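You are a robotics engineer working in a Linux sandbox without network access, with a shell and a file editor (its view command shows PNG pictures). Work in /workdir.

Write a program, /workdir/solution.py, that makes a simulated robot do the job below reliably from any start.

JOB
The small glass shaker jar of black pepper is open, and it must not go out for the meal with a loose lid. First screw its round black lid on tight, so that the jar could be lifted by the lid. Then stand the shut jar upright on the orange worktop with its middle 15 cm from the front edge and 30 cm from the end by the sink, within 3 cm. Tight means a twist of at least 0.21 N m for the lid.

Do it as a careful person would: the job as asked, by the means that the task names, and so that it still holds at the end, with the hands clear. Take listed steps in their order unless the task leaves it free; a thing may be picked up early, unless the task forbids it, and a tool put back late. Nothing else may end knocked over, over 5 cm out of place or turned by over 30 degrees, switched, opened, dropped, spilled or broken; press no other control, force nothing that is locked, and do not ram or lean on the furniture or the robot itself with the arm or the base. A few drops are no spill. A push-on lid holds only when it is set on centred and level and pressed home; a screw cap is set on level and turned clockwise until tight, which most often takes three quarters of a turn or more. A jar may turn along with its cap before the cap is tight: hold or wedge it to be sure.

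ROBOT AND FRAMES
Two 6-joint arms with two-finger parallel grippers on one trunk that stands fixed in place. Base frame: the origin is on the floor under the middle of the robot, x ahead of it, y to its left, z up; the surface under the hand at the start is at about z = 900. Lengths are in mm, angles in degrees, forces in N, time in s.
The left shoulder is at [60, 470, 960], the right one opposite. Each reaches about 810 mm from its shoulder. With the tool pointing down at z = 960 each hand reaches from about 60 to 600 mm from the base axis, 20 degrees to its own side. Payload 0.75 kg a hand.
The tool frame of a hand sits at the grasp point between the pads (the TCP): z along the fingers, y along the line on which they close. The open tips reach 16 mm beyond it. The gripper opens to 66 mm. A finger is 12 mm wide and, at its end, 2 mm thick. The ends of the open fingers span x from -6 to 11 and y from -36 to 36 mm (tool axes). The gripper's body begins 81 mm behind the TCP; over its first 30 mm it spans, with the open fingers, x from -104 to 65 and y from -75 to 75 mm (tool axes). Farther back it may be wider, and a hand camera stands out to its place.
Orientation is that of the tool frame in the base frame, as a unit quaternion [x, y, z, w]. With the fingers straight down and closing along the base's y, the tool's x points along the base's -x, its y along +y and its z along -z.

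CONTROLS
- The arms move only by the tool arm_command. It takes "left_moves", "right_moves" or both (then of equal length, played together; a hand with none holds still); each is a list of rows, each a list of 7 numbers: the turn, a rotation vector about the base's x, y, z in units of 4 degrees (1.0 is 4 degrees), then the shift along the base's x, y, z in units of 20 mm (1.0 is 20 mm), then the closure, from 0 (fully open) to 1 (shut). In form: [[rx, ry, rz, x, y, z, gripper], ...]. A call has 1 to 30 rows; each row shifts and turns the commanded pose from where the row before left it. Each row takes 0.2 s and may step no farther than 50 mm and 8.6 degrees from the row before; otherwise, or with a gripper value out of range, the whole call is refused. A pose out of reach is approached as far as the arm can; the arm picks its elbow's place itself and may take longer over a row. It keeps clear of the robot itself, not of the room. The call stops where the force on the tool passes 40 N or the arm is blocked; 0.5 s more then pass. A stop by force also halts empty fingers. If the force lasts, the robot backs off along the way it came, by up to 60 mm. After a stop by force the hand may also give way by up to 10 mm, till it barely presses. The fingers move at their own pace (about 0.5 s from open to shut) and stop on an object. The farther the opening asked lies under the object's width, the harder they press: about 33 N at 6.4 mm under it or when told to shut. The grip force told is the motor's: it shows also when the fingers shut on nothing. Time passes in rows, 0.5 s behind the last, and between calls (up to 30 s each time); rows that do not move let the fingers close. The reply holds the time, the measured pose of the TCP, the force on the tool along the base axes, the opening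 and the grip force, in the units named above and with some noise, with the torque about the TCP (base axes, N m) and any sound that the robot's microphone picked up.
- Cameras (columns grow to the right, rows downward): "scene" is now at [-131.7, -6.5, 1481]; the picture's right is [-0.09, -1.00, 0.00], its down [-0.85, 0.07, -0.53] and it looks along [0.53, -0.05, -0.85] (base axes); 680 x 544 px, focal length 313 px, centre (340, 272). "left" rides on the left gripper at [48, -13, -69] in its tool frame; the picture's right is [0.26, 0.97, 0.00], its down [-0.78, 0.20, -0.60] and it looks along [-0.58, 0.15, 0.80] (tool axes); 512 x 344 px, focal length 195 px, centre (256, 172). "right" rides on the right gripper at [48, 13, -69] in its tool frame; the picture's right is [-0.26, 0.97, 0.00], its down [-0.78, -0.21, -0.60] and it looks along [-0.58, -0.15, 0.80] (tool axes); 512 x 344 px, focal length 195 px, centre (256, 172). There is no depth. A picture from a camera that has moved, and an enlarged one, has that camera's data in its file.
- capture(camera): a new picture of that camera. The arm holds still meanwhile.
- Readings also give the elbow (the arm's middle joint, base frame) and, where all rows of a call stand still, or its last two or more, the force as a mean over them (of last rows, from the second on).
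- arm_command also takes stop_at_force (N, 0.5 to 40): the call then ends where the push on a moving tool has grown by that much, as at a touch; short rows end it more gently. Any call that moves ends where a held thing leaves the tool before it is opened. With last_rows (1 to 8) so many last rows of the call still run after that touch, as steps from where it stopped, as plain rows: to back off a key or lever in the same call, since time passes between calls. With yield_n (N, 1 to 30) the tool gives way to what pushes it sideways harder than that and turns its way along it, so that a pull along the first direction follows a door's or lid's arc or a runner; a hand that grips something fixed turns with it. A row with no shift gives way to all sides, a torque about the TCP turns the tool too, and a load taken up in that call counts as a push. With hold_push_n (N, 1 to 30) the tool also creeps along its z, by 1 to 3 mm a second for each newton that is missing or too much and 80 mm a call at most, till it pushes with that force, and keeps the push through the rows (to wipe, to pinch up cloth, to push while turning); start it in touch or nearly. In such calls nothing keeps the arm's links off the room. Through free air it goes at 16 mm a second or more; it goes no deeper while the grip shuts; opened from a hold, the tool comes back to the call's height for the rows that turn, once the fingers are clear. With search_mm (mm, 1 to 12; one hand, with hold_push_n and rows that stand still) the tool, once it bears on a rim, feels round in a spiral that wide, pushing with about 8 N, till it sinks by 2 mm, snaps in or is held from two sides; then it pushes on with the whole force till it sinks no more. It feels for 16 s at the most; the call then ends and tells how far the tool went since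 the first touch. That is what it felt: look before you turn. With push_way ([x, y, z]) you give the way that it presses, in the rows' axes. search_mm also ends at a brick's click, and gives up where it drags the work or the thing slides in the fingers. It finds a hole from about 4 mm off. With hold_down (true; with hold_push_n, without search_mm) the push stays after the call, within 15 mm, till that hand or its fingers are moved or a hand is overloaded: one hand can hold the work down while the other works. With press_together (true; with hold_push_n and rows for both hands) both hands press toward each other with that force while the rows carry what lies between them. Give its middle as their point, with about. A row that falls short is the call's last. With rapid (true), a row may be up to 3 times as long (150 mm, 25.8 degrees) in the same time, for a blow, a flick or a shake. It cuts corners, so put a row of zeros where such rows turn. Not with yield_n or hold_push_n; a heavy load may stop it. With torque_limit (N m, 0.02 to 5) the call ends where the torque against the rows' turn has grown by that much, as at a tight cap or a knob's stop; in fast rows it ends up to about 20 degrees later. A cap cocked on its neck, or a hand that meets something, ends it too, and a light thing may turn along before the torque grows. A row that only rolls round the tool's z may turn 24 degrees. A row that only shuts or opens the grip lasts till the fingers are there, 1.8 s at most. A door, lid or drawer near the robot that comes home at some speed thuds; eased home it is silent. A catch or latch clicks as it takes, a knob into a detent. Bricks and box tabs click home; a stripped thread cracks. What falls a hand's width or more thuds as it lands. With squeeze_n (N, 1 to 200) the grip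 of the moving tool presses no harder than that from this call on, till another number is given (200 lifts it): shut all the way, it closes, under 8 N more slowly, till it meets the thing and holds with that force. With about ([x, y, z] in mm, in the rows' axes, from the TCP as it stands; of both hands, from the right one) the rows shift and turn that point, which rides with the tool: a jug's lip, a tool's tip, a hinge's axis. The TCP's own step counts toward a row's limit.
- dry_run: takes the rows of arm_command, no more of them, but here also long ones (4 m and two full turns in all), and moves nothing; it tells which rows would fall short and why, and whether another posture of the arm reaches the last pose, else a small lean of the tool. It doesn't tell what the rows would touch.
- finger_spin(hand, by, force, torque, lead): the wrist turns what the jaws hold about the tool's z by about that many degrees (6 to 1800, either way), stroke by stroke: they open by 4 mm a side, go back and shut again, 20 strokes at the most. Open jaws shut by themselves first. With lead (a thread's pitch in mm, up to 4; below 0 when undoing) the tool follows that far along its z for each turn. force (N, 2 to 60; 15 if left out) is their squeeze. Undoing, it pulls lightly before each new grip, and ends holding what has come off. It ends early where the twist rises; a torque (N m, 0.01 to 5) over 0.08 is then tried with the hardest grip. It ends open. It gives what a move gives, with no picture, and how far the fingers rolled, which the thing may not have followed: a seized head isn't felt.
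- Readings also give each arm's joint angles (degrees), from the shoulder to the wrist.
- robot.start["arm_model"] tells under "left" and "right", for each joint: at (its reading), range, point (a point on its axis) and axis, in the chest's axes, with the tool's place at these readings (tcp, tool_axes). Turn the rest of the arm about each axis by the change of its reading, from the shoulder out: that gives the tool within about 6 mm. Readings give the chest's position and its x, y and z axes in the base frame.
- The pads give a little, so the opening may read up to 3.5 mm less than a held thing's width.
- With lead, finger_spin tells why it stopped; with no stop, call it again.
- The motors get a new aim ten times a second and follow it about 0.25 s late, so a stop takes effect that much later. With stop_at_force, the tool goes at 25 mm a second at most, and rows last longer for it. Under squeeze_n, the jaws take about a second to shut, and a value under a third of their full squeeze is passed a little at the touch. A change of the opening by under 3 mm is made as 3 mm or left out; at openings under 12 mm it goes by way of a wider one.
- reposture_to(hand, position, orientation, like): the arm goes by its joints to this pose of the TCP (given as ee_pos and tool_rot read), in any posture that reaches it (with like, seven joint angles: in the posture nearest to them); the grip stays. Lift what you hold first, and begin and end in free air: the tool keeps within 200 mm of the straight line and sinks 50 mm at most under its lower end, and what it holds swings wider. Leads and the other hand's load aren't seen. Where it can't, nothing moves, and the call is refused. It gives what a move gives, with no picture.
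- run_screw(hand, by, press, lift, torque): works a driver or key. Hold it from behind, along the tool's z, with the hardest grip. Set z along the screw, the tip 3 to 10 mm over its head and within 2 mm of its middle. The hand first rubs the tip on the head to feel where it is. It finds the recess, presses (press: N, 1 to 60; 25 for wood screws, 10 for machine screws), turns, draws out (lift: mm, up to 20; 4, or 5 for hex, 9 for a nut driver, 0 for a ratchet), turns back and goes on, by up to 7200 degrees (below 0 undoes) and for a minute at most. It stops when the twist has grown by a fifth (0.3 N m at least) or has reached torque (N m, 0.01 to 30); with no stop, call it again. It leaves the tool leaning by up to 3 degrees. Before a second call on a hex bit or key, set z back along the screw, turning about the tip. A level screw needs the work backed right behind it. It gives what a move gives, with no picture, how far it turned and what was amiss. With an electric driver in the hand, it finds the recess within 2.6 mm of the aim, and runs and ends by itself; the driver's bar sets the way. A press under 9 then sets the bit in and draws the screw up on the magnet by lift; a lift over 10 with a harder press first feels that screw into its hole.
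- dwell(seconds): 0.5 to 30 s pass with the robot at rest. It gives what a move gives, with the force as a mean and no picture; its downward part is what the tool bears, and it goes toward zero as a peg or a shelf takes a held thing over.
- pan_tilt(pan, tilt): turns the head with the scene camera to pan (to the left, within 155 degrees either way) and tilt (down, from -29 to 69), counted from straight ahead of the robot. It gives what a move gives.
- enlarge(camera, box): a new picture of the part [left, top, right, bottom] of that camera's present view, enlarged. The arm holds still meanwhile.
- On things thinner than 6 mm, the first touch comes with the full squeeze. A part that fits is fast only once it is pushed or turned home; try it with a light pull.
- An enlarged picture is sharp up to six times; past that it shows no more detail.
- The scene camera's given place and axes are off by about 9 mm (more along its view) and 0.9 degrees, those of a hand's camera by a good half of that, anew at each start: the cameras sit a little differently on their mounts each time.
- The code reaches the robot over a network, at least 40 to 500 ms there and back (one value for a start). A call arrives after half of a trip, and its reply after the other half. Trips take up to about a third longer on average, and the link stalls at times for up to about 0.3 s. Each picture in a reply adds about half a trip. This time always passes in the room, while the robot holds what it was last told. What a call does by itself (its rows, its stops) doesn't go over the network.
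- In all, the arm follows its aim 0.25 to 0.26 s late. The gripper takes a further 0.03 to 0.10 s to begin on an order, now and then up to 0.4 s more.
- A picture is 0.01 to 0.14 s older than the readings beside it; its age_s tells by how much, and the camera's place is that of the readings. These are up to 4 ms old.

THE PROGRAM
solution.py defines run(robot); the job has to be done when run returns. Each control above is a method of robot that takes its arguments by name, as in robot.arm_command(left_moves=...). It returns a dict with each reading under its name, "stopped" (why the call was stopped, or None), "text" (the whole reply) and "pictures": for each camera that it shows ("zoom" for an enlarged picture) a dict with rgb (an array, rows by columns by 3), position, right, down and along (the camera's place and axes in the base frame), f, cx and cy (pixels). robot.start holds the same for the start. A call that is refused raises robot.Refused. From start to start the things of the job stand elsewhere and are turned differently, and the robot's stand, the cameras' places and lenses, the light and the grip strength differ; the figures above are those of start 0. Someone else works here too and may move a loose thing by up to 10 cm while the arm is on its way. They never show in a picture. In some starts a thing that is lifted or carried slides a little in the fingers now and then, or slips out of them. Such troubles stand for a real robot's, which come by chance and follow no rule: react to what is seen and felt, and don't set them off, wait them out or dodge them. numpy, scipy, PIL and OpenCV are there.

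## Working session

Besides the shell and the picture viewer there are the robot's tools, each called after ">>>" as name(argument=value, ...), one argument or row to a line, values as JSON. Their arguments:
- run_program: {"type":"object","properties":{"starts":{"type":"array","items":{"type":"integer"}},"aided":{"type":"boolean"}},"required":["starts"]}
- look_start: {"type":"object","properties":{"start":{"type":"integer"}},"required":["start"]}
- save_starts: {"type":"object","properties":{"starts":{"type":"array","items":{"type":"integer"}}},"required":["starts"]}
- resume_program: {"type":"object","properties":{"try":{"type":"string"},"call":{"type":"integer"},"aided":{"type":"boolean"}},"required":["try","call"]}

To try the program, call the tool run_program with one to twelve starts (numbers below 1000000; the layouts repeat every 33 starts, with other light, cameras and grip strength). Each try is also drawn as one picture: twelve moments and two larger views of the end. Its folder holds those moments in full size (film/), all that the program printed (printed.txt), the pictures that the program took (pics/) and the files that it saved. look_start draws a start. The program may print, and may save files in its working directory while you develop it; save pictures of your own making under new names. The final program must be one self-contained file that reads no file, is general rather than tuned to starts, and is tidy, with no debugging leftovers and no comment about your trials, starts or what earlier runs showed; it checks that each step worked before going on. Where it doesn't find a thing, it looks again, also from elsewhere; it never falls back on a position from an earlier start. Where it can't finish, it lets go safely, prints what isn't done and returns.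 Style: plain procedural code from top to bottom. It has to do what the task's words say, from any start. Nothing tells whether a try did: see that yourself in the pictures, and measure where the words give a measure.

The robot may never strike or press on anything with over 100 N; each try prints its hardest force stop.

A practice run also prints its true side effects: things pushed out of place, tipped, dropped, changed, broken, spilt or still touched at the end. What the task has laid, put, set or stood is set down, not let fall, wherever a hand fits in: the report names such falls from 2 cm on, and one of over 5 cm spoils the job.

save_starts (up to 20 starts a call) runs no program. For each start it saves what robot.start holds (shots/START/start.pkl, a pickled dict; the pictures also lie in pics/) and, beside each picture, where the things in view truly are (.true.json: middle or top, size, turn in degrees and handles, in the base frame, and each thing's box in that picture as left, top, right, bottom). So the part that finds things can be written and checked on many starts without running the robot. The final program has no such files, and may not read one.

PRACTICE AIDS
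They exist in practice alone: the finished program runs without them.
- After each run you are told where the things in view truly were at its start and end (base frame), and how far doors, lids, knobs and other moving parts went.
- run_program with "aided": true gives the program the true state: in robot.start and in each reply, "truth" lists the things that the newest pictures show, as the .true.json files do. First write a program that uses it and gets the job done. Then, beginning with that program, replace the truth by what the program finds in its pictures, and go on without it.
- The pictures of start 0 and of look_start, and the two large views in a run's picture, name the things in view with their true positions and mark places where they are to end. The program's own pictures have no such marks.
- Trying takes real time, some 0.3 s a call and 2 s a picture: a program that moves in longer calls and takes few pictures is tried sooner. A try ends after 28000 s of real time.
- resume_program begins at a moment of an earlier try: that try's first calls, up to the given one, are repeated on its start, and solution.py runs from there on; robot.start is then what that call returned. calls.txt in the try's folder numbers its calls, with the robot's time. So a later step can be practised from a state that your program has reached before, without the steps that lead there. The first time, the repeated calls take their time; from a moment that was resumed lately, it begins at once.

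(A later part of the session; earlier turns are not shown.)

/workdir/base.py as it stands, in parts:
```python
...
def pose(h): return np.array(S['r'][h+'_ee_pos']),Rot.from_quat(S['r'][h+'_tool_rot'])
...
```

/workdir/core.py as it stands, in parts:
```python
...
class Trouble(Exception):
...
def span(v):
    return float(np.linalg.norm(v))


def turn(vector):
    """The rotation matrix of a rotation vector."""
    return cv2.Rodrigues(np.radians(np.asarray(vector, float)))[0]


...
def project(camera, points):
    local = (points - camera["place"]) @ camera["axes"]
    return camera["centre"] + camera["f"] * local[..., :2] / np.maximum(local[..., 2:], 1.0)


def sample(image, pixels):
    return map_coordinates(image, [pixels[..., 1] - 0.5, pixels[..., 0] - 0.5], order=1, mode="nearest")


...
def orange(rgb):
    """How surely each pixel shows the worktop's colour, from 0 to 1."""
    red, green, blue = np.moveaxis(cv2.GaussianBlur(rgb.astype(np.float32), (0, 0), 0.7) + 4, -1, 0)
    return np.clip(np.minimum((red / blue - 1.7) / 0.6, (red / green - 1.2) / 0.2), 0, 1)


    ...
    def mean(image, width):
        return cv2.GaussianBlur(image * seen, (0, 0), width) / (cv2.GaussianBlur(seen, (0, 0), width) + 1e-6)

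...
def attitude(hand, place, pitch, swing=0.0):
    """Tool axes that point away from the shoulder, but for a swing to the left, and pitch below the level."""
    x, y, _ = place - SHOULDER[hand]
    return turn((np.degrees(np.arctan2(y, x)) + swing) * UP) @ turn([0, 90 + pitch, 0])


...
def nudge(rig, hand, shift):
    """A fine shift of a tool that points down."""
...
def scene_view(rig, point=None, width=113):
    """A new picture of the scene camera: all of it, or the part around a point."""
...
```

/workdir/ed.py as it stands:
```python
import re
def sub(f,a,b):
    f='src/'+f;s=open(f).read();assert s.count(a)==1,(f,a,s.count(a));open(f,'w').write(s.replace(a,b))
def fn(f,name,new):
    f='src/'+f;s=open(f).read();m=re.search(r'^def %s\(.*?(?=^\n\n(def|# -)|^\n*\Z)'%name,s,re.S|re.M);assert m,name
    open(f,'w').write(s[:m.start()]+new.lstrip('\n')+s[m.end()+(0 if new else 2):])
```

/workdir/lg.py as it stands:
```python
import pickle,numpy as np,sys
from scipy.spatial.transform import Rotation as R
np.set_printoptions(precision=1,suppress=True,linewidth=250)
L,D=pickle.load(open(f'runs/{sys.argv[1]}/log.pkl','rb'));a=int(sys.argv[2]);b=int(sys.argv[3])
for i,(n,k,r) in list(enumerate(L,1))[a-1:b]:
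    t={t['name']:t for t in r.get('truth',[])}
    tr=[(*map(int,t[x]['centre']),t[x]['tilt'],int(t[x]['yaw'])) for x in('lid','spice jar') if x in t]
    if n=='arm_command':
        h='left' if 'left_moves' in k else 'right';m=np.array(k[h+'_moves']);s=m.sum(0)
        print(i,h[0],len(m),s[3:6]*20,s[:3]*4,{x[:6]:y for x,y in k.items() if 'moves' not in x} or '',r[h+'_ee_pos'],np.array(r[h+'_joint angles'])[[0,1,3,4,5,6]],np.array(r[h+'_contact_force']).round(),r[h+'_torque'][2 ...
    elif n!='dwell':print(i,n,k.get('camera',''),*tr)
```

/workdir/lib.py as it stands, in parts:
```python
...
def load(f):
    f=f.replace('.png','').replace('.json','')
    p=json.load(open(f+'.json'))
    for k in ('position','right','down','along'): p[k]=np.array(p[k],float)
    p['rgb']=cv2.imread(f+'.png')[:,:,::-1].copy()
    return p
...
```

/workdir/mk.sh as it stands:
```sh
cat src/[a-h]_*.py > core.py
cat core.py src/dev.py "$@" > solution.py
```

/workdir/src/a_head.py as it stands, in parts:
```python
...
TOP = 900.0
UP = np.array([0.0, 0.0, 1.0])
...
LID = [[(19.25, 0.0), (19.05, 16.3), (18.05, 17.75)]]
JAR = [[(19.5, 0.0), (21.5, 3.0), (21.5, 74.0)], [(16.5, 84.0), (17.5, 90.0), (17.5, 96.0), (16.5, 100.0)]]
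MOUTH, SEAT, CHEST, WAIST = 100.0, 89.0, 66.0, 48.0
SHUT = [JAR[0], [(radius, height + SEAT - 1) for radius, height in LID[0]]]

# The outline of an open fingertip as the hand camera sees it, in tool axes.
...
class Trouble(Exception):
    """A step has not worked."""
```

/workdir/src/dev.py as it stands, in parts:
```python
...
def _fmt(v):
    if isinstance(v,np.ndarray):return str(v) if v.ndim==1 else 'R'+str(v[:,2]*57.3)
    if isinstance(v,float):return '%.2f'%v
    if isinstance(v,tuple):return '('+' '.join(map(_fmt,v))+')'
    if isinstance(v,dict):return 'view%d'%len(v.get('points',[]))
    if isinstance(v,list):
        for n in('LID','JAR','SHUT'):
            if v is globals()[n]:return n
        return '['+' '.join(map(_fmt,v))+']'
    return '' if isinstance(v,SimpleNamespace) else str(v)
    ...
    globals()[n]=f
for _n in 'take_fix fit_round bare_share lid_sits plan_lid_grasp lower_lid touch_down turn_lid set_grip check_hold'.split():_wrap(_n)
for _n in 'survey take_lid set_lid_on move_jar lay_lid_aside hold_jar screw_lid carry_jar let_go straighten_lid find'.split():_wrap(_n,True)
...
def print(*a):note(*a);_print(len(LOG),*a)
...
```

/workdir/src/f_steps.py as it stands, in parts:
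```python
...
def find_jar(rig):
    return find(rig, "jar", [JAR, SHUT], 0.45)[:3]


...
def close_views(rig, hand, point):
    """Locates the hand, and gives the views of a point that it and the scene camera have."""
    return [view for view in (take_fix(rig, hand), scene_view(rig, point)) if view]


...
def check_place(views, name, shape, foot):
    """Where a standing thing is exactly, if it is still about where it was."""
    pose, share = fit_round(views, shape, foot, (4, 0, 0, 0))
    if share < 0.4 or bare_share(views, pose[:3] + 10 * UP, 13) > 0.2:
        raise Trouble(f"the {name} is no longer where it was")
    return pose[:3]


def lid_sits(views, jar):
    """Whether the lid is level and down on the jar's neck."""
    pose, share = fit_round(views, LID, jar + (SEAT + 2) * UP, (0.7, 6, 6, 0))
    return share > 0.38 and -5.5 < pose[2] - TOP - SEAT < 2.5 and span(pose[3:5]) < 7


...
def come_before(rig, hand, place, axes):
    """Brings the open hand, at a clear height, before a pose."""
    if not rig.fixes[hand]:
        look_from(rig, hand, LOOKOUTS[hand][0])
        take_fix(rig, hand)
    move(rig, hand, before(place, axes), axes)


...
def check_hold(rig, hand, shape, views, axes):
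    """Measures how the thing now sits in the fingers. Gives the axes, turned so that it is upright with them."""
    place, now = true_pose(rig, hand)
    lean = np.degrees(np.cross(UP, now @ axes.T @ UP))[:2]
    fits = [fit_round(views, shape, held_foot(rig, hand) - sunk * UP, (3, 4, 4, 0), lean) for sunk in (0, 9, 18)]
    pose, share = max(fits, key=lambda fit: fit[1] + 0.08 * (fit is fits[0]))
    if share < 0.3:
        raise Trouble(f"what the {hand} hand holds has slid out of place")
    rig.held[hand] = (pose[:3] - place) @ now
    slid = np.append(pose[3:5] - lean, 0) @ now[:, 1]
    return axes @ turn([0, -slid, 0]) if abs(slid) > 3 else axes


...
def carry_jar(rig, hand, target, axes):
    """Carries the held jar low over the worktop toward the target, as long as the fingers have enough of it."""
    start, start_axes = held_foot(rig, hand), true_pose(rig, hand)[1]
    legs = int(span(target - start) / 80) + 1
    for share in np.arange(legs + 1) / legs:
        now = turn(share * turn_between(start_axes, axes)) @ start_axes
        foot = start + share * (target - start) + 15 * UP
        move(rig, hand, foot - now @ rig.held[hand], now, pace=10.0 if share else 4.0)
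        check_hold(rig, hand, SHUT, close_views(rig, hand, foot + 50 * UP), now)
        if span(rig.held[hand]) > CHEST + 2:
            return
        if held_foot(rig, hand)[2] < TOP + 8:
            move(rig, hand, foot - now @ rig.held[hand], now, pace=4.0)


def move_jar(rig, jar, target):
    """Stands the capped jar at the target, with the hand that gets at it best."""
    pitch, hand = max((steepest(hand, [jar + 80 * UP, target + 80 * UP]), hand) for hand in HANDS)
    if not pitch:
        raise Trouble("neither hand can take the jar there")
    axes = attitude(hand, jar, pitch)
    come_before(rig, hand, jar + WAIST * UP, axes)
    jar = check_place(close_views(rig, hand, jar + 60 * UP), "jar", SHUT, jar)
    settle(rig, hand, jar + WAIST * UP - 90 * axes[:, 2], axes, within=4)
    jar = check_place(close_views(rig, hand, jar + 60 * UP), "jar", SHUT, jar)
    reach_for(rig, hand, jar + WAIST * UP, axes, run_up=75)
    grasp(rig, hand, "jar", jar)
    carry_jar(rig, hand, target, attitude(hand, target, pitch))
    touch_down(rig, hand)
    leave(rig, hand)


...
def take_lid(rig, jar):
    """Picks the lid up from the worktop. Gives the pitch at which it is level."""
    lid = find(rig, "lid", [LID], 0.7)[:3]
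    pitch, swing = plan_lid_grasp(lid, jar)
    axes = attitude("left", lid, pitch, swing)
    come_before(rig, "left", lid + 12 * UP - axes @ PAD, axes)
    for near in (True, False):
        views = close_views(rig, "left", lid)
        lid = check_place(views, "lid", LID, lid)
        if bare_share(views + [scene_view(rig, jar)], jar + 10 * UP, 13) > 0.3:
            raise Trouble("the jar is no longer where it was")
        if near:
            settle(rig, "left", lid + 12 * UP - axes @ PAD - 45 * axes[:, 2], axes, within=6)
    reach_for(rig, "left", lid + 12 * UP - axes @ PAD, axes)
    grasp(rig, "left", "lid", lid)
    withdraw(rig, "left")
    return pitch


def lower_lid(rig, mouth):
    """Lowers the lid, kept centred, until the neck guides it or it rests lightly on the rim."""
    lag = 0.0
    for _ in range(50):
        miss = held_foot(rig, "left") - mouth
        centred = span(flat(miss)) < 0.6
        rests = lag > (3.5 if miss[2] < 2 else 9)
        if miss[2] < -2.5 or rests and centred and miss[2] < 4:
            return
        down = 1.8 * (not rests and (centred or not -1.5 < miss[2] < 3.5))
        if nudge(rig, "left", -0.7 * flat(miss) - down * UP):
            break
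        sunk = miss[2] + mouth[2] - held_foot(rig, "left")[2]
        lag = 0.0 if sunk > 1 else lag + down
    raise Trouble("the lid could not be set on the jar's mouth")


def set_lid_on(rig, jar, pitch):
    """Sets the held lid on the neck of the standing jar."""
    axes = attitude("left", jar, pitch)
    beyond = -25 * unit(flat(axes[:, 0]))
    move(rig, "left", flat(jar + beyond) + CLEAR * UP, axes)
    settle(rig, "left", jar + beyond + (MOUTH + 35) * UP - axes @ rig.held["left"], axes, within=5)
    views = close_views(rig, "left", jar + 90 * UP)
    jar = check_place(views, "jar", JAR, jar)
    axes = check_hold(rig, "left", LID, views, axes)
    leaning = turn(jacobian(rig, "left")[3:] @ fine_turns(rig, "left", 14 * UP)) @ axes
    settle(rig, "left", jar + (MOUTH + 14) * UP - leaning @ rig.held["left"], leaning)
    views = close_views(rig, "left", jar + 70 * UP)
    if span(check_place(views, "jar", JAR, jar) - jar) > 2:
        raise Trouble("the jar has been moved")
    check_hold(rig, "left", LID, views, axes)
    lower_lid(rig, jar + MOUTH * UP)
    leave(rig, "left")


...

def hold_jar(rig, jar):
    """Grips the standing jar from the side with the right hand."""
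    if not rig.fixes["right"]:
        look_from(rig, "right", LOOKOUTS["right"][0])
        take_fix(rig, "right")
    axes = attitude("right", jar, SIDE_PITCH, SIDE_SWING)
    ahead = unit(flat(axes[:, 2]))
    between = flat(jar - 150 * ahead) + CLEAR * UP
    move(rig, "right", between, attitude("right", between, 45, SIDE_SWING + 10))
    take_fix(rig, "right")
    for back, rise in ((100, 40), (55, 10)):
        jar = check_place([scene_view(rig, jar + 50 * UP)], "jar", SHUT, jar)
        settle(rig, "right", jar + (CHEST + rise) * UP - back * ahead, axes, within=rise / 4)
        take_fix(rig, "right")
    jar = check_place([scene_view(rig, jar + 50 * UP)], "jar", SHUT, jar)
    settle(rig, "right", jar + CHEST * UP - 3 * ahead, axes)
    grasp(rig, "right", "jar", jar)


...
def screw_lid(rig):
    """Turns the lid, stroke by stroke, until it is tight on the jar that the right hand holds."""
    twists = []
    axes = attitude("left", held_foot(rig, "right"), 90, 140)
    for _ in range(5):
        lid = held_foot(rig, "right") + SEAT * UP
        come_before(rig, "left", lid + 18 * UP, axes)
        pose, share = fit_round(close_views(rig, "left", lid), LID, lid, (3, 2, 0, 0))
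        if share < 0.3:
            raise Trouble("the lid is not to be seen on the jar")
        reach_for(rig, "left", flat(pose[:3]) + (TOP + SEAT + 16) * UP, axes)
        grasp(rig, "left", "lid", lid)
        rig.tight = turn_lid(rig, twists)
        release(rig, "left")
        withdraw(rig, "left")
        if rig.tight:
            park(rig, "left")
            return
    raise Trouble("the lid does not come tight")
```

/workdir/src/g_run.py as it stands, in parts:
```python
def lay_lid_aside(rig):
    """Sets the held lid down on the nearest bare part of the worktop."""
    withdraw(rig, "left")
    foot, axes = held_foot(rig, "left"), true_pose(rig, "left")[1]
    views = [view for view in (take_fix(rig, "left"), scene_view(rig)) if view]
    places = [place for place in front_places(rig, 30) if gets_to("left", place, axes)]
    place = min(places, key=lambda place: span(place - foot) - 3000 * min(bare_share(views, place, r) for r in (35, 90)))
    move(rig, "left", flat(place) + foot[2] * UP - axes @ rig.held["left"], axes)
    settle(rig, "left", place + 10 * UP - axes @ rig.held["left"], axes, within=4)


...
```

View /workdir/v/a.png

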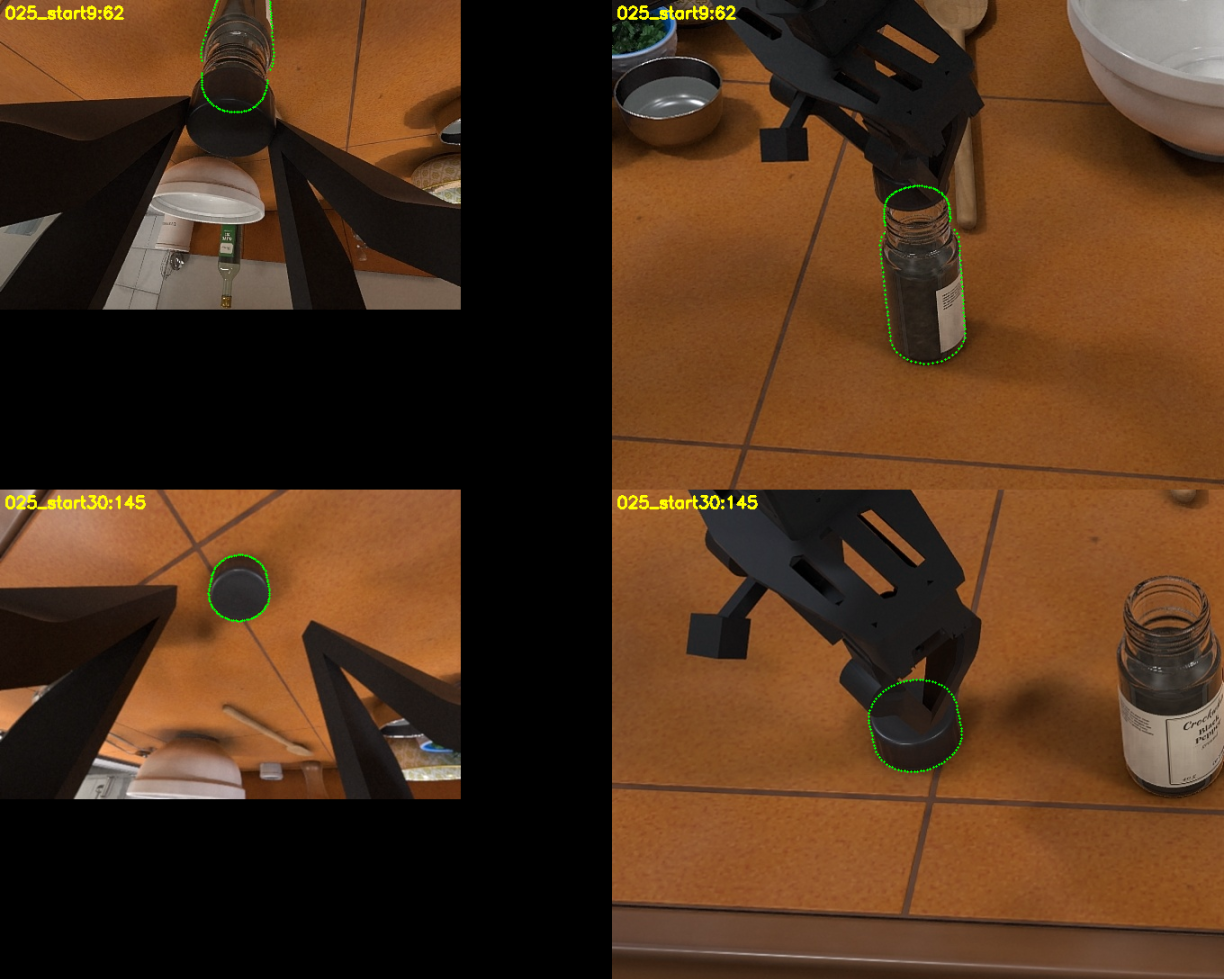

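```bash
cd /workdir && python3 - <<'E'
from ed import *
F='f_steps.py'
fn(F,'bare_share','''
def bare_share(view, points, radius):
    """How much of a level disc around each point the view shows as bare worktop."""
    disc = radius * np.array([turn(angle * UP)[0] * share for angle in range(0, 360, 30) for share in (0.5, 1)])
    pixels = project(view, np.asarray(points)[..., None, :] + disc)
    inside = (pixels > 0).all(-1) & (pixels < view["rgb"].shape[1::-1]).all(-1)
    red, bare = view["rgb"][..., 0], orange(view["rgb"]) > 0.7
    bare &= red > 0.55 * np.median(np.append(red[bare], 0))
    return (inside * sample(bare.astype(np.float32), pixels)).mean(-1)
''')
sub(F,'bare_share(views, pose[:3] + 10 * UP, 13) > 0.2','bare_share(views[-1], pose[:3] + 10 * UP, 13) > 0.25')
sub(F,'bare_share(views + [scene_view(rig, jar)], jar + 10 * UP, 13) > 0.3','bare_share(scene_view(rig, jar), jar + 10 * UP, 13) > 0.25')
sub(F,'''        views = close_views(rig, "left", lid)
        lid = check_place(views, "lid", LID, lid)
''','''        lid = check_place(close_views(rig, "left", lid), "lid", LID, lid)
''')
sub(F,'''        rests = lag > (3.5 if miss[2] < 2 else 9)
        if miss[2] < -2.5 or rests and centred and miss[2] < 4:
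            return
''','''        rests = miss[2] < 4 and lag > (3.5 if miss[2] < 2 else 7)
        if miss[2] < -2.5 or rests and centred:
            return
''')
sub(F,'if nudge(rig, "left", -0.7','if lag > 18 or nudge(rig, "left", -0.7')
sub(F,'leaning @ rig.held["left"], leaning)','leaning @ rig.held["left"], leaning, within=3.5)')
sub('g_run.py','''    place = min(places, key=lambda place: span(place - foot) - 3000 * min(bare_share(views, place, r) for r in (35, 90)))
''','''    bare = np.min([np.max([bare_share(view, places, radius) for view in views], axis=0) for radius in (35, 90)], axis=0)
    place = places[np.argmin(np.linalg.norm(places - foot, axis=1) - 3000 * bare)]
''')
sub('dev.py',' bare_share ',' ')
E
sh mk.sh && python3 -c "import solution"; python3 lg.py 025_start30 52 56 | cut -c1-230;  grep -v "set_grip\|bare_share" runs/025_start0/notes.txt | awk '$1>=60' | cut -c1-220
```

```text
52 enlarge scene (371, 51, 1046, 1, -81) (357, 71, 950, 0, -38)
53 l 3 [-17.2  19.  -22.6] [-1.9 -0.8 -0.2]  [352.6, 71.2, 1037.3] [53.6  5.8 93.3  0.7 48.  -3.8] [ 11. -13.   3.] -0.04 37.4 (356, 71, 1026, 2, -82) (357, 71, 950, 0, -38) 
54 l 1 [ 0.3  0.1 -5.2] [0.  0.2 0.4]  [352.2, 71.6, 1033.1] [53.6  5.8 94.3  0.6 46.8 -3.5] [ 10. -13.   3.] -0.06 37.4 (356, 71, 1022, 3, -81) (357, 71, 950, 0, -38) 
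56 capture left (356, 71, 1022, 3, -81) (357, 71, 950, 0, -38)
70    lower_lid  [ 428.   222.1 1000. ] -> None [-0.4 -0.2 -4.5]
74    set_lid_on  [427.9 221.9 900. ] 70 -> None 
74 >> find  jar [JAR SHUT] 0.45
76    fit_round [view0] JAR [436.7 224.3 900. ] (5 0 0 0.00) -> ([437.1 225.4 900.    0.    0.    1. ] 0.53) [0.4 1.1 0. ] 1.000 [(427, 232, 997, 0, -74), (427, 232, 950, 0, 19)]
76    fit_round [view0] SHUT [436.7 224.3 900. ] (5 0 0 0.00) -> ([428.6 222.3 900.    0.    0.    1. ] 0.81) [-8.1 -2.   0. ] 1.000 [(427, 232, 997, 0, -74), (427, 232, 950, 0, 19)]
76    find  jar [JAR SHUT] 0.45 -> [428.6 222.3 900.    0.    0.    1. ] 
77    fit_round [view0] LID [428.6 222.3 991. ] (0.70 6 6 0) -> ([428.3 222.3 988.1  -0.5   0.6   1. ] 0.79) [-0.2  0.  -2.9] 1.000 [(427, 232, 997, 0, -74), (427, 232, 950, 0, 19)]
77    lid_sits [view0] [428.6 222.3 900. ] -> True 
77 >> move_jar  [428.6 222.3 900. ] [403.1 171.4 900. ]
80    take_fix  left -> view589 ([ 421.8  224.9 1074.2] R[ -0.4  -0.8 -57.3] [ 0.1 -0.6  0.5] [-0.2  0.1 -0.3])
81    fit_round [view589 view0] SHUT [428.6 222.3 900. ] (4 0 0 0) -> ([428.1 222.2 900.    0.    0.    1. ] 0.83) [-0.5 -0.1  0. ] 1.000 [(427, 232, 997, 0, -74), (427, 232, 950, 0, 19)]
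84    take_fix  left -> view505 ([ 426.9  224.9 1036.9] R[ -0.2   0.2 -57.3] [ 0.   0.7 -1.3] [ 0.3 -0.1 -0. ])
85    fit_round [view505 view0] SHUT [428.1 222.2 900. ] (4 0 0 0) -> ([428.2 222.2 900.    0.    0.    1. ] 0.75) [ 0.1 -0.1  0. ] 1.000 [(427, 232, 997, 0, -74), (427, 232, 950, 0, 19)]
89 >> carry_jar  left [403.1 171.4 900. ] R[  0.   -0.  -57.3]
92    take_fix  left -> view147 ([429.2 222.7 956.5] R[ -0.7   0.1 -57.3] [ 0.5 -0.2  1. ] [-0.2 -0.1  0.1])
93    fit_round [view147 view0] SHUT [429.  222.5 912.1] (3 4 4 0) [0.1 0.4] -> ([430.3 220.5 909.6  -0.8   0.1   1. ] 0.35) [ 1.3 -2.1 -2.4] 1.000 [(429, 232, 1009, 1, -74), (428, 232, 962, 1, 19)]
93    fit_round [view147 view0] SHUT [429.  222.5 903.1] (3 4 4 0) [0.1 0.4] -> ([430.8 220.4 904.1  -0.9  -0.2   1. ] 0.39) [ 1.7 -2.1  1.1] 1.000 [(429, 232, 1009, 1, -74), (428, 232, 962, 1, 19)]
93    fit_round [view147 view0] SHUT [429.  222.5 894.1] (3 4 4 0) [0.1 0.4] -> ([430.8 220.4 903.8  -0.9  -0.2   1. ] 0.37) [ 1.8 -2.1  9.7] 1.000 [(429, 232, 1009, 1, -74), (428, 232, 962, 1, 19)]
93    check_hold  left SHUT [view147 view0] R[ -0.3  -0.  -57.3] -> R[ -0.3  -0.  -57.3] 
96    take_fix  left -> view142 ([401.7 174.8 968.5] R[  0.7  -0.1 -57.3] [0.2 0.1 0.5] [ 0.  0. -0.])
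97    fit_round [view142 view0] SHUT [403.7 172.3 921.6] (3 4 4 0) [-0.1 -0.7] -> ([403.  174.2 923.2   0.1  -0.7   1. ] 0.39) [-0.7  2.   1.6] 1.000 [(400, 184, 1021, 1, -81), (401, 184, 974, 1, 12)]
97    fit_round [view142 view0] SHUT [403.7 172.3 912.6] (3 4 4 0) [-0.1 -0.7] -> ([404.4 172.1 917.   -1.2  -1.5   1. ] 0.39) [ 0.7 -0.2  4.4] 1.000 [(400, 184, 1021, 1, -81), (401, 184, 974, 1, 12)]
97    fit_round [view142 view0] SHUT [403.7 172.3 903.6] (3 4 4 0) [-0.1 -0.7] -> ([404.3 172.2 916.8  -0.9  -0.4   1. ] 0.36) [ 0.6 -0.1 13.2] 1.000 [(400, 184, 1021, 1, -81), (401, 184, 974, 1, 12)]
97    check_hold  left SHUT [view142 view0] R[  0.   -0.  -57.3] -> R[  0.   -0.  -57.3] 
97    carry_jar  left [403.1 171.4 900. ] R[  0.   -0.  -57.3] -> None 
116    touch_down  left -> None [404.7 171.  899.6]
121    move_jar  [428.6 222.3 900. ] [403.1 171.4 900. ] -> None 
121 >> find  jar [JAR SHUT] 0.45
123    fit_round [view0] JAR [409.7 173.3 900. ] (5 0 0 0.00) -> ([411.6 175.2 900.    0.    0.    1. ] 0.52) [1.9 1.9 0. ] 1.000 [(402, 182, 997, 0, -82), (402, 182, 950, 0, 11)]
123    fit_round [view0] SHUT [409.7 173.3 900. ] (5 0 0 0.00) -> ([403.5 172.4 900.    0.    0.    1. ] 0.85) [-6.1 -0.9  0. ] 1.000 [(402, 182, 997, 0, -82), (402, 182, 950, 0, 11)]
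123    find  jar [JAR SHUT] 0.45 -> [403.5 172.4 900.    0.    0.    1. ] 
124    fit_round [view0] LID [403.5 172.4 991. ] (0.70 6 6 0) -> ([403.2 172.4 988.3  -0.3   0.5   1. ] 0.77) [-0.3 -0.  -2.7] 1.000 [(402, 182, 997, 0, -82), (402, 182, 950, 0, 11)]
124    lid_sits [view0] [403.5 172.4 900. ] -> True 
124 >> hold_jar  [403.5 172.4 900. ]
127    take_fix  right -> view556 ([ 380.9 -133.5 1067. ] R[  5.8   6.3 -56.7] [-0.9 -9.  -2.3] [-0.2  1.4 -2.7])
130    take_fix  right -> view298 ([ 395.8   23.5 1063.3] R[ -3.   40.2 -40.7] [-1.   1.6 -0.2] [0.2 0.5 0.6])
131    fit_round [view0] SHUT [403.5 172.4 900. ] (4 0 0 0) -> ([403.5 172.4 900.    0.    0.    1. ] 0.84) [ 0. -0.  0.] 1.000 [(402, 182, 997, 0, -82), (402, 182, 950, 0, 11)]
134    take_fix  right -> view62 ([ 402.8   73.2 1014.8] R[ 2.3 57.  -5. ] [-0.1 -0.6 -0.1] [ 0.2  0.3 -0.2])
135    fit_round [view0] SHUT [403.5 172.4 900. ] (4 0 0 0) -> ([403.5 172.4 900.    0.    0.    1. ] 0.83) [-0. -0.  0.] 1.000 [(402, 182, 997, 0, -82), (402, 182, 950, 0, 11)]
142    take_fix  right -> view67 ([402.1 116.6 976.5] R[ 2.8 56.8 -6.7] [ 1.  -0.3  0.9] [-0.  -0.1 -0.1])
143    fit_round [view0] SHUT [403.5 172.4 900. ] (4 0 0 0) -> ([403.6 172.4 900.    0.    0.    1. ] 0.80) [0. 0. 0.] 1.000 [(402, 182, 997, 0, -82), (402, 182, 950, 0, 11)]
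147    hold_jar  [403.5 172.4 900. ] -> None 
147 >> screw_lid 
150    take_fix  left -> view320 ([ 398.5  175.1 1069. ] R[ -1.3   1.8 -57.3] [ 0.7 -0.5  0.3] [-0.1  0.5  0.1])
151    fit_round [view320 view0] LID [405.2 172.3 989. ] (3 2 0 0) -> ([406.3 172.4 988.3   0.    0.    1. ] 0.59) [ 1.1  0.1 -0.7] 1.000 [(406, 182, 998, 1, -82), (405, 182, 950, 1, 11)]
169    turn_lid  [0.06 0.08 0.03 0.05 0.04 0.05 0.07 0.07 0.07 0.10 0.10 0.08] -> False 
176    take_fix  left -> view307 ([ 407.6  170.2 1058.6] R[ -2.4   2.2 -57.2] [-0.2  0.   0.1] [-0.   0.   0.1])
177    fit_round [view307 view0] LID [406.1 173.1 988.7] (3 2 0 0) -> ([406.4 172.9 986.3   0.    0.    1. ] 0.52) [ 0.3 -0.2 -2.4] 1.000 [(406, 182, 996, 1, 98), (405, 182, 950, 1, 11)]
192    turn_lid  [0.06 0.08 0.03 0.05 0.04 0.05 0.07 0.07 0.07 0.10 0.10 0.08 0.05 0.07 0.05 0.05 0.25 0.31 0.41 0.45] -> True 
197    screw_lid  -> None 
202 >> find  jar [JAR SHUT] 0.45
204    fit_round [view0] JAR [412.7 173.3 900. ] (5 0 0 0.00) -> ([411.  174.1 900.    0.    0.    1. ] 0.56) [-1.7  0.8  0. ] 1.000 [(405, 182, 995, 0, 10), (405, 182, 950, 0, 11)]
204    fit_round [view0] SHUT [412.7 173.3 900. ] (5 0 0 0.00) -> ([402.9 171.5 900.    0.    0.    1. ] 0.77) [-9.8 -1.8  0. ] 1.000 [(405, 182, 995, 0, 10), (405, 182, 950, 0, 11)]
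204    find  jar [JAR SHUT] 0.45 -> [402.9 171.5 900.    0.    0.    1. ] 
205    fit_round [view0] LID [402.9 171.5 991. ] (0.70 6 6 0) -> ([402.8 171.6 988.    1.5  -5.2   1. ] 0.71) [-0.1  0.1 -3. ] 1.000 [(405, 182, 995, 0, 10), (405, 182, 950, 0, 11)]
205    lid_sits [view0] [402.9 171.5 900. ] -> True 
205 >> move_jar  [402.9 171.5 900. ] [451.5   0.9 900. ]
208    take_fix  left -> view571 ([ 370.8  194.1 1067.7] R[ 20.2 -19.7 -49.9] [ 0.3 -1.8 -0.1] [-0.  -0.1 -0.1])
209    fit_round [view571 view0] SHUT [402.9 171.5 900. ] (4 0 0 0) -> ([405.8 172.3 900.    0.    0.    1. ] 0.56) [3.  0.8 0. ] 1.000 [(405, 182, 995, 0, 10), (405, 182, 950, 0, 11)]
213    take_fix  left -> view394 ([ 370.5  202.3 1024.7] R[ 21.1 -19.  -49.8] [ 0.2  0.3 -0.7] [0.1 0.2 0. ])
214    fit_round [view394 view0] SHUT [405.8 172.3 900. ] (4 0 0 0) -> ([405.8 172.3 900.    0.    0.    1. ] 0.44) [-0.1 -0.   0. ] 1.000 [(405, 182, 995, 0, 10), (405, 182, 950, 0, 11)]
220 >> carry_jar  left [451.5   0.9 900. ] R[ 18.4 -22.  -49.6]
223    take_fix  left -> view169 ([406.4 170.6 956.2] R[ 20.9 -18.1 -50.2] [ 0.4 -0.1  0.7] [-0. -0.  0.])
224    fit_round [view169 view0] SHUT [406.9 170.2 910.4] (3 4 4 0) [0.5 0.5] -> ([409.1 168.1 907.8  -1.   -0.8   1. ] 0.51) [ 2.2 -2.1 -2.6] 1.000 [(407, 179, 1005, 1, 10), (406, 179, 960, 1, 10)]
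224    fit_round [view169 view0] SHUT [406.9 170.2 901.4] (3 4 4 0) [0.5 0.5] -> ([409.1 168.1 907.8  -1.   -0.8   1. ] 0.51) [ 2.2 -2.1  6.4] 1.000 [(407, 179, 1005, 1, 10), (406, 179, 960, 1, 10)]
224    fit_round [view169 view0] SHUT [406.9 170.2 892.4] (3 4 4 0) [0.5 0.5] -> ([407.9 168.  899.7  -1.    0.2   1. ] 0.23) [ 1.  -2.2  7.3] 1.000 [(407, 179, 1005, 1, 10), (406, 179, 960, 1, 10)]
224    check_hold  left SHUT [view169 view0] R[ 21.4 -18.5 -49.8] -> R[ 21.4 -18.5 -49.8] 
228    take_fix  left -> view229 ([417.8 118.3 967. ] R[ 20.8 -19.8 -49.6] [ 0.2 -0.7  0. ] [-0.2 -0.1  0. ])
229    fit_round [view229 view0] SHUT [421.1 115.  918.7] (3 4 4 0) [-0.2 -0.3] -> ([418.2 117.1 924.1  -0.7  -0.    1. ] 0.37) [-2.9  2.1  5.5] 1.000 [(418, 127, 1016, 1, 7), (418, 127, 971, 1, 7)]
229    fit_round [view229 view0] SHUT [421.1 115.  909.7] (3 4 4 0) [-0.2 -0.3] -> ([418.2 116.7 914.7  -0.8   0.7   1. ] 0.28) [-2.9  1.7  5.1] 1.000 [(418, 127, 1016, 1, 7), (418, 127, 971, 1, 7)]
229    fit_round [view229 view0] SHUT [421.1 115.  900.7] (3 4 4 0) [-0.2 -0.3] -> ([418.6 117.1 899.6   0.   -0.1   1. ] 0.19) [-2.4  2.1 -1. ] 1.000 [(418, 127, 1016, 1, 7), (418, 127, 971, 1, 7)]
229    check_hold  left SHUT [view229 view0] R[ 20.4 -19.7 -49.8] -> R[ 20.4 -19.7 -49.8] 
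232    take_fix  left -> view179 ([434.9  58.7 954.9] R[ 19.2 -20.8 -49.8] [-0.6 -1.2 -0.5] [-0.  -0.2 -0.1])
233    fit_round [view179 view0] SHUT [434.8  57.7 912. ] (3 4 4 0) [0.1 0.3] -> ([434.7  57.7 911.9  -0.4   0.8   1. ] 0.30) [-0.1 -0.  -0.1] 1.000 [(436, 67, 1004, 0, 4), (436, 67, 959, 0, 4)]
233    fit_round [view179 view0] SHUT [434.8  57.7 903. ] (3 4 4 0) [0.1 0.3] -> ([435.   57.  902.8  -0.6   1.1   1. ] 0.27) [ 0.2 -0.7 -0.3] 1.000 [(436, 67, 1004, 0, 4), (436, 67, 959, 0, 4)]
233    fit_round [view179 view0] SHUT [434.8  57.7 894. ] (3 4 4 0) [0.1 0.3] -> ([435.1  56.8 897.9  -0.7   1.    1. ] 0.23) [ 0.3 -0.9  3.8] 1.000 [(436, 67, 1004, 0, 4), (436, 67, 959, 0, 4)]
233    check_hold  left SHUT [view179 view0] R[ 19.4 -20.9 -49.7] -> R[ 19.4 -20.9 -49.7] 
236    take_fix  left -> view152 ([451.3   2.3 956.4] R[ 18.  -21.7 -49.9] [-0.4 -1.3 -0.6] [ 0.2  0.3 -0.5])
237    fit_round [view152 view0] SHUT [451.2   1.4 913.4] (3 4 4 0) [0.4 0.2] -> ([452.1   1.4 913.1  -0.4  -2.3   1. ] 0.35) [ 0.9 -0.1 -0.4] 1.000 [(453, 11, 1005, 0, 0), (453, 11, 960, 0, 1)]
237    fit_round [view152 view0] SHUT [451.2   1.4 904.4] (3 4 4 0) [0.4 0.2] -> ([451.8   0.6 903.5  -0.    1.1   1. ] 0.33) [ 0.6 -0.9 -1. ] 1.000 [(453, 11, 1005, 0, 0), (453, 11, 960, 0, 1)]
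237    fit_round [view152 view0] SHUT [451.2   1.4 895.4] (3 4 4 0) [0.4 0.2] -> ([451.8   0.4 897.3  -0.1   0.9   1. ] 0.23) [ 0.6 -1.   1.8] 1.000 [(453, 11, 1005, 0, 0), (453, 11, 960, 0, 1)]
237    check_hold  left SHUT [view152 view0] R[ 18.4 -22.  -49.6] -> R[ 18.4 -22.  -49.6] 
237    carry_jar  left [451.5   0.9 900. ] R[ 18.4 -22.  -49.6] -> None 
252    touch_down  left -> None [454.3  -1.8 902.6]
257    move_jar  [402.9 171.5 900. ] [451.5   0.9 900. ] -> None 
257 >> find  jar [JAR SHUT] 0.45
259    fit_round [view0] JAR [463.7  -3.7 900. ] (5 0 0 0.00) -> ([459.2  -1.4 900.    0.    0.    1. ] 0.60) [-4.4  2.3  0. ] 1.000 [(455, 8, 995, 0, 0), (455, 8, 950, 0, 0)]
259    fit_round [view0] SHUT [463.7  -3.7 900. ] (5 0 0 0.00) -> ([451.3  -0.9 900.    0.    0.    1. ] 0.61) [-12.3   2.7   0. ] 1.000 [(455, 8, 995, 0, 0), (455, 8, 950, 0, 0)]
260    fit_round [view0] JAR [484.7  -3.7 900. ] (5 0 0 0.00) -> ([475.2  -1.1 900.    0.    0.    1. ] 0.26) [-9.5  2.5  0. ] 1.000 [(455, 8, 995, 0, 0), (455, 8, 950, 0, 0)]
260    fit_round [view0] SHUT [484.7  -3.7 900. ] (5 0 0 0.00) -> ([474.5  -1.3 900.    0.    0.    1. ] 0.27) [-10.1   2.4   0. ] 1.000 [(455, 8, 995, 0, 0), (455, 8, 950, 0, 0)]
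261    fit_round [view0] JAR [499.7  -3.7 900. ] (5 0 0 0.00) -> ([491.2  -0.4 900.    0.    0.    1. ] 0.22) [-8.5  3.3  0. ] 1.000 [(455, 8, 995, 0, 0), (455, 8, 950, 0, 0)]
261    fit_round [view0] SHUT [499.7  -3.7 900. ] (5 0 0 0.00) -> ([491.   -0.4 900.    0.    0.    1. ] 0.21) [-8.6  3.3  0. ] 1.000 [(455, 8, 995, 0, 0), (455, 8, 950, 0, 0)]
261    find  jar [JAR SHUT] 0.45 -> [451.3  -0.9 900.    0.    0.    1. ] 
262    fit_round [view0] LID [451.3  -0.9 991. ] (0.70 6 6 0) -> ([451.2  -0.7 987.4  -0.   -5.3   1. ] 0.70) [-0.1  0.2 -3.6] 1.000 [(455, 8, 995, 0, 0), (455, 8, 950, 0, 0)]
262    lid_sits [view0] [451.3  -0.9 900. ] -> True 
262 Done: the lid is tight and the jar stands at its place.
```

```bash
cd /workdir && python3 - <<'E'
from ed import *
F='f_steps.py'
sub('a_head.py','''MOUTH, SEAT, CHEST, WAIST = 100.0, 89.0, 66.0, 48.0
SHUT = [JAR[0], [(radius, height + SEAT - 1) for radius, height in LID[0]]]
''','''MOUTH, SEAT, HOME, CHEST, WAIST = 100.0, 88.2, 85.3, 66.0, 48.0
CAPPED, SHUT = ([JAR[0], [(radius, height + rim) for radius, height in LID[0]]] for rim in (SEAT, HOME))
''')
sub(F,'[JAR, SHUT], 0.45','[JAR, CAPPED, SHUT], 0.45')
sub(F,'''jar + (SEAT + 2) * UP, (0.7, 6, 6, 0))
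    return share > 0.38 and -5.5 < pose[2] - TOP - SEAT < 2.5 and''','''jar + (SEAT + 2) * UP, (0.7, 6, 6, 0))
    return share > 0.38 and HOME - 2 < pose[2] - TOP < SEAT + 3 and''')
s=open('src/'+F).read()
a=s.index('def hold_jar');s=s[:a]+s[a:].replace('"jar", SHUT','"jar", CAPPED');s=s.replace('"jar", SHUT','"jar", shape')
open('src/'+F,'w').write(s)
sub(F,'''    axes = attitude(hand, jar, pitch)
    come_before(rig, hand, jar + WAIST''','''    axes, shape = attitude(hand, jar, pitch), SHUT if rig.tight else CAPPED
    come_before(rig, hand, jar + WAIST''')
sub(F,'check_hold(rig, hand, SHUT, close','check_hold(rig, hand, JAR[:1], close')
sub(F,'(TOP + SEAT + 16)','(TOP + SEAT + 16.5)')
sub(F,'''    if share < 0.3:
        raise Trouble(f"what the''','''    if share < 0.25:
        raise Trouble(f"what the''')
sub('dev.py',"for n in('LID','JAR','SHUT'):","if v==JAR[:1]:return 'BODY'\n        for n in('LID','JAR','SHUT','CAPPED'):") if 0 else None
sub('dev.py',"        for n in('LID','JAR','SHUT'):","        if len(v)==1 and v[0] is JAR[0]:return 'BODY'\n        for n in('LID','JAR','SHUT','CAPPED'):")
E
sh mk.sh && python3 -c "import solution"
cat > ev.py <<'E'
import pickle,numpy as np,sys,glob,re
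from scipy.spatial.transform import Rotation as R
np.set_printoptions(precision=1,suppress=True,linewidth=250)
for d in sorted(sum([glob.glob(f'runs/{a}*') for a in sys.argv[1:]],[]),key=lambda d:(d[:8],int(d.split('start')[1]))):
    L,D=pickle.load(open(d+'/log.pkl','rb'));N=open(d+'/notes.txt').read().split('\n')
    T={};ev=[];last={};mt=0;goal=None;rel={};mf=0
    for i,(n,k,r) in enumerate(L,1):
        t={t['name']:t for t in r.get('truth',[])};T.update(t)
        for h in('left','right'):
            if h+'_contact_force' in r:mf=max(mf,np.linalg.norm(r[h+'_contact_force']))
        for x in('lid','spice jar'):
            if x not in t:continue
            c=np.array(t[x]['centre']);
            if x!='lid':mt=max(mt,t[x]['tilt'])
            if 'left_ee_pos' not in r:continue
            held=None
            for h in('left','right'):
                p=np.array(r[h+'_ee_pos']);A=R.from_quat(r[h+'_tool_rot']).as_matrix()
                if 25<r[h+'_finger_gap']<45 and np.linalg.norm(p-c)<(25 if x=='lid' else 40):held=(h,(c-p)@A)
            near=min(np.linalg.norm(np.array(r[h+'_ee_pos'])-c) for h in('left','right'))
            if x in last:
                c0,h0,n0=last[x]
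                if held and h0 and np.linalg.norm(held[1]-h0[1])>3.5:ev.append(f'{i} SLID {x} {held[1]-h0[1]} tilt {t[x]["tilt"]}')
                if not held and not h0 and np.linalg.norm(c-c0)>5 and (x!='lid' or c0[2]<950):ev.append(f'{i} MOVED {x} {c0}->{c} tilt {t[x]["tilt"]} hand {n0:.0f}->{near:.0f}')
                if h0 and not held and (c0[2]-c[2]>(12 if x=='lid' else 3) or t[x]['tilt']>5):ev.append(f'{i} FELL {x} {c0}->{c} tilt {t[x]["tilt"]}')
            last[x]=(c,held,near)
    if not T:print(d[5:],len(L),[l for l in N if 'Letting' in l or 'one:' in l]);continue
    g=np.array(T['right end of the worktop']['top'][:2])-[260,30];j=T['spice jar'];l=T['lid']
    print(d[5:],len(L),'err',j['centre'][:2]-g,'lidz',l['centre'][2],'maxtilt',mt,'F%.0f'%mf,'tw',[x.split('[')[1].split(']')[0].split()[-3:] for x in N if 'turn_lid' in x and 'True' in x],'low',[x.split('None')[1] for x in N if 'lower_lid' in x and 'None' in x],'DONE' if any('Done' in x for x in N) else 'FAIL')
    tr=[x for x in N if 'Letting' in x or 'Error' in x or 'not clear' in x or 'not worked' in x]
    for e in sorted(ev+tr[:5],key=lambda e:int(e.split()[0]) if e.split()[0].isdigit() else 9999)[:12]:print('     ',e)
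E
python3 ev.py 025
```

```text
025_start0 262 err [5. 8.] lidz 995.0 maxtilt 2 F24 tw [['0.31', '0.41', '0.45']] low [' [-0.4 -0.2 -4.5]'] DONE
025_start9 954 err [ 21. 289.] lidz 909.0 maxtilt 0 F30 tw [] low [] FAIL
      62 Letting go and looking again: the jar is no longer where it was
      116 Letting go and looking again: the jar is no longer where it was
      173 Letting go and looking again: the jar is no longer where it was
      229 Letting go and looking again: the jar is no longer where it was
      285 Letting go and looking again: the jar is no longer where it was
025_start21 205 err [3. 6.] lidz 995.0 maxtilt 1 F29 tw [['0.35', '0.45', '0.48']] low [' [-0.1  0.6 -3.7]'] DONE
025_start30 463 err [-43. 271.] lidz 909.0 maxtilt 0 F29 tw [] low [] FAIL
      107 Letting go and looking again: the lid could not be set on the jar's mouth
      146 Letting go and looking again: the jar is no longer where it was
      169 Letting go and looking again: the jar is no longer where it was
      191 Letting go and looking again: the jar is no longer where it was
      213 Letting go and looking again: the jar is no longer where it was
```

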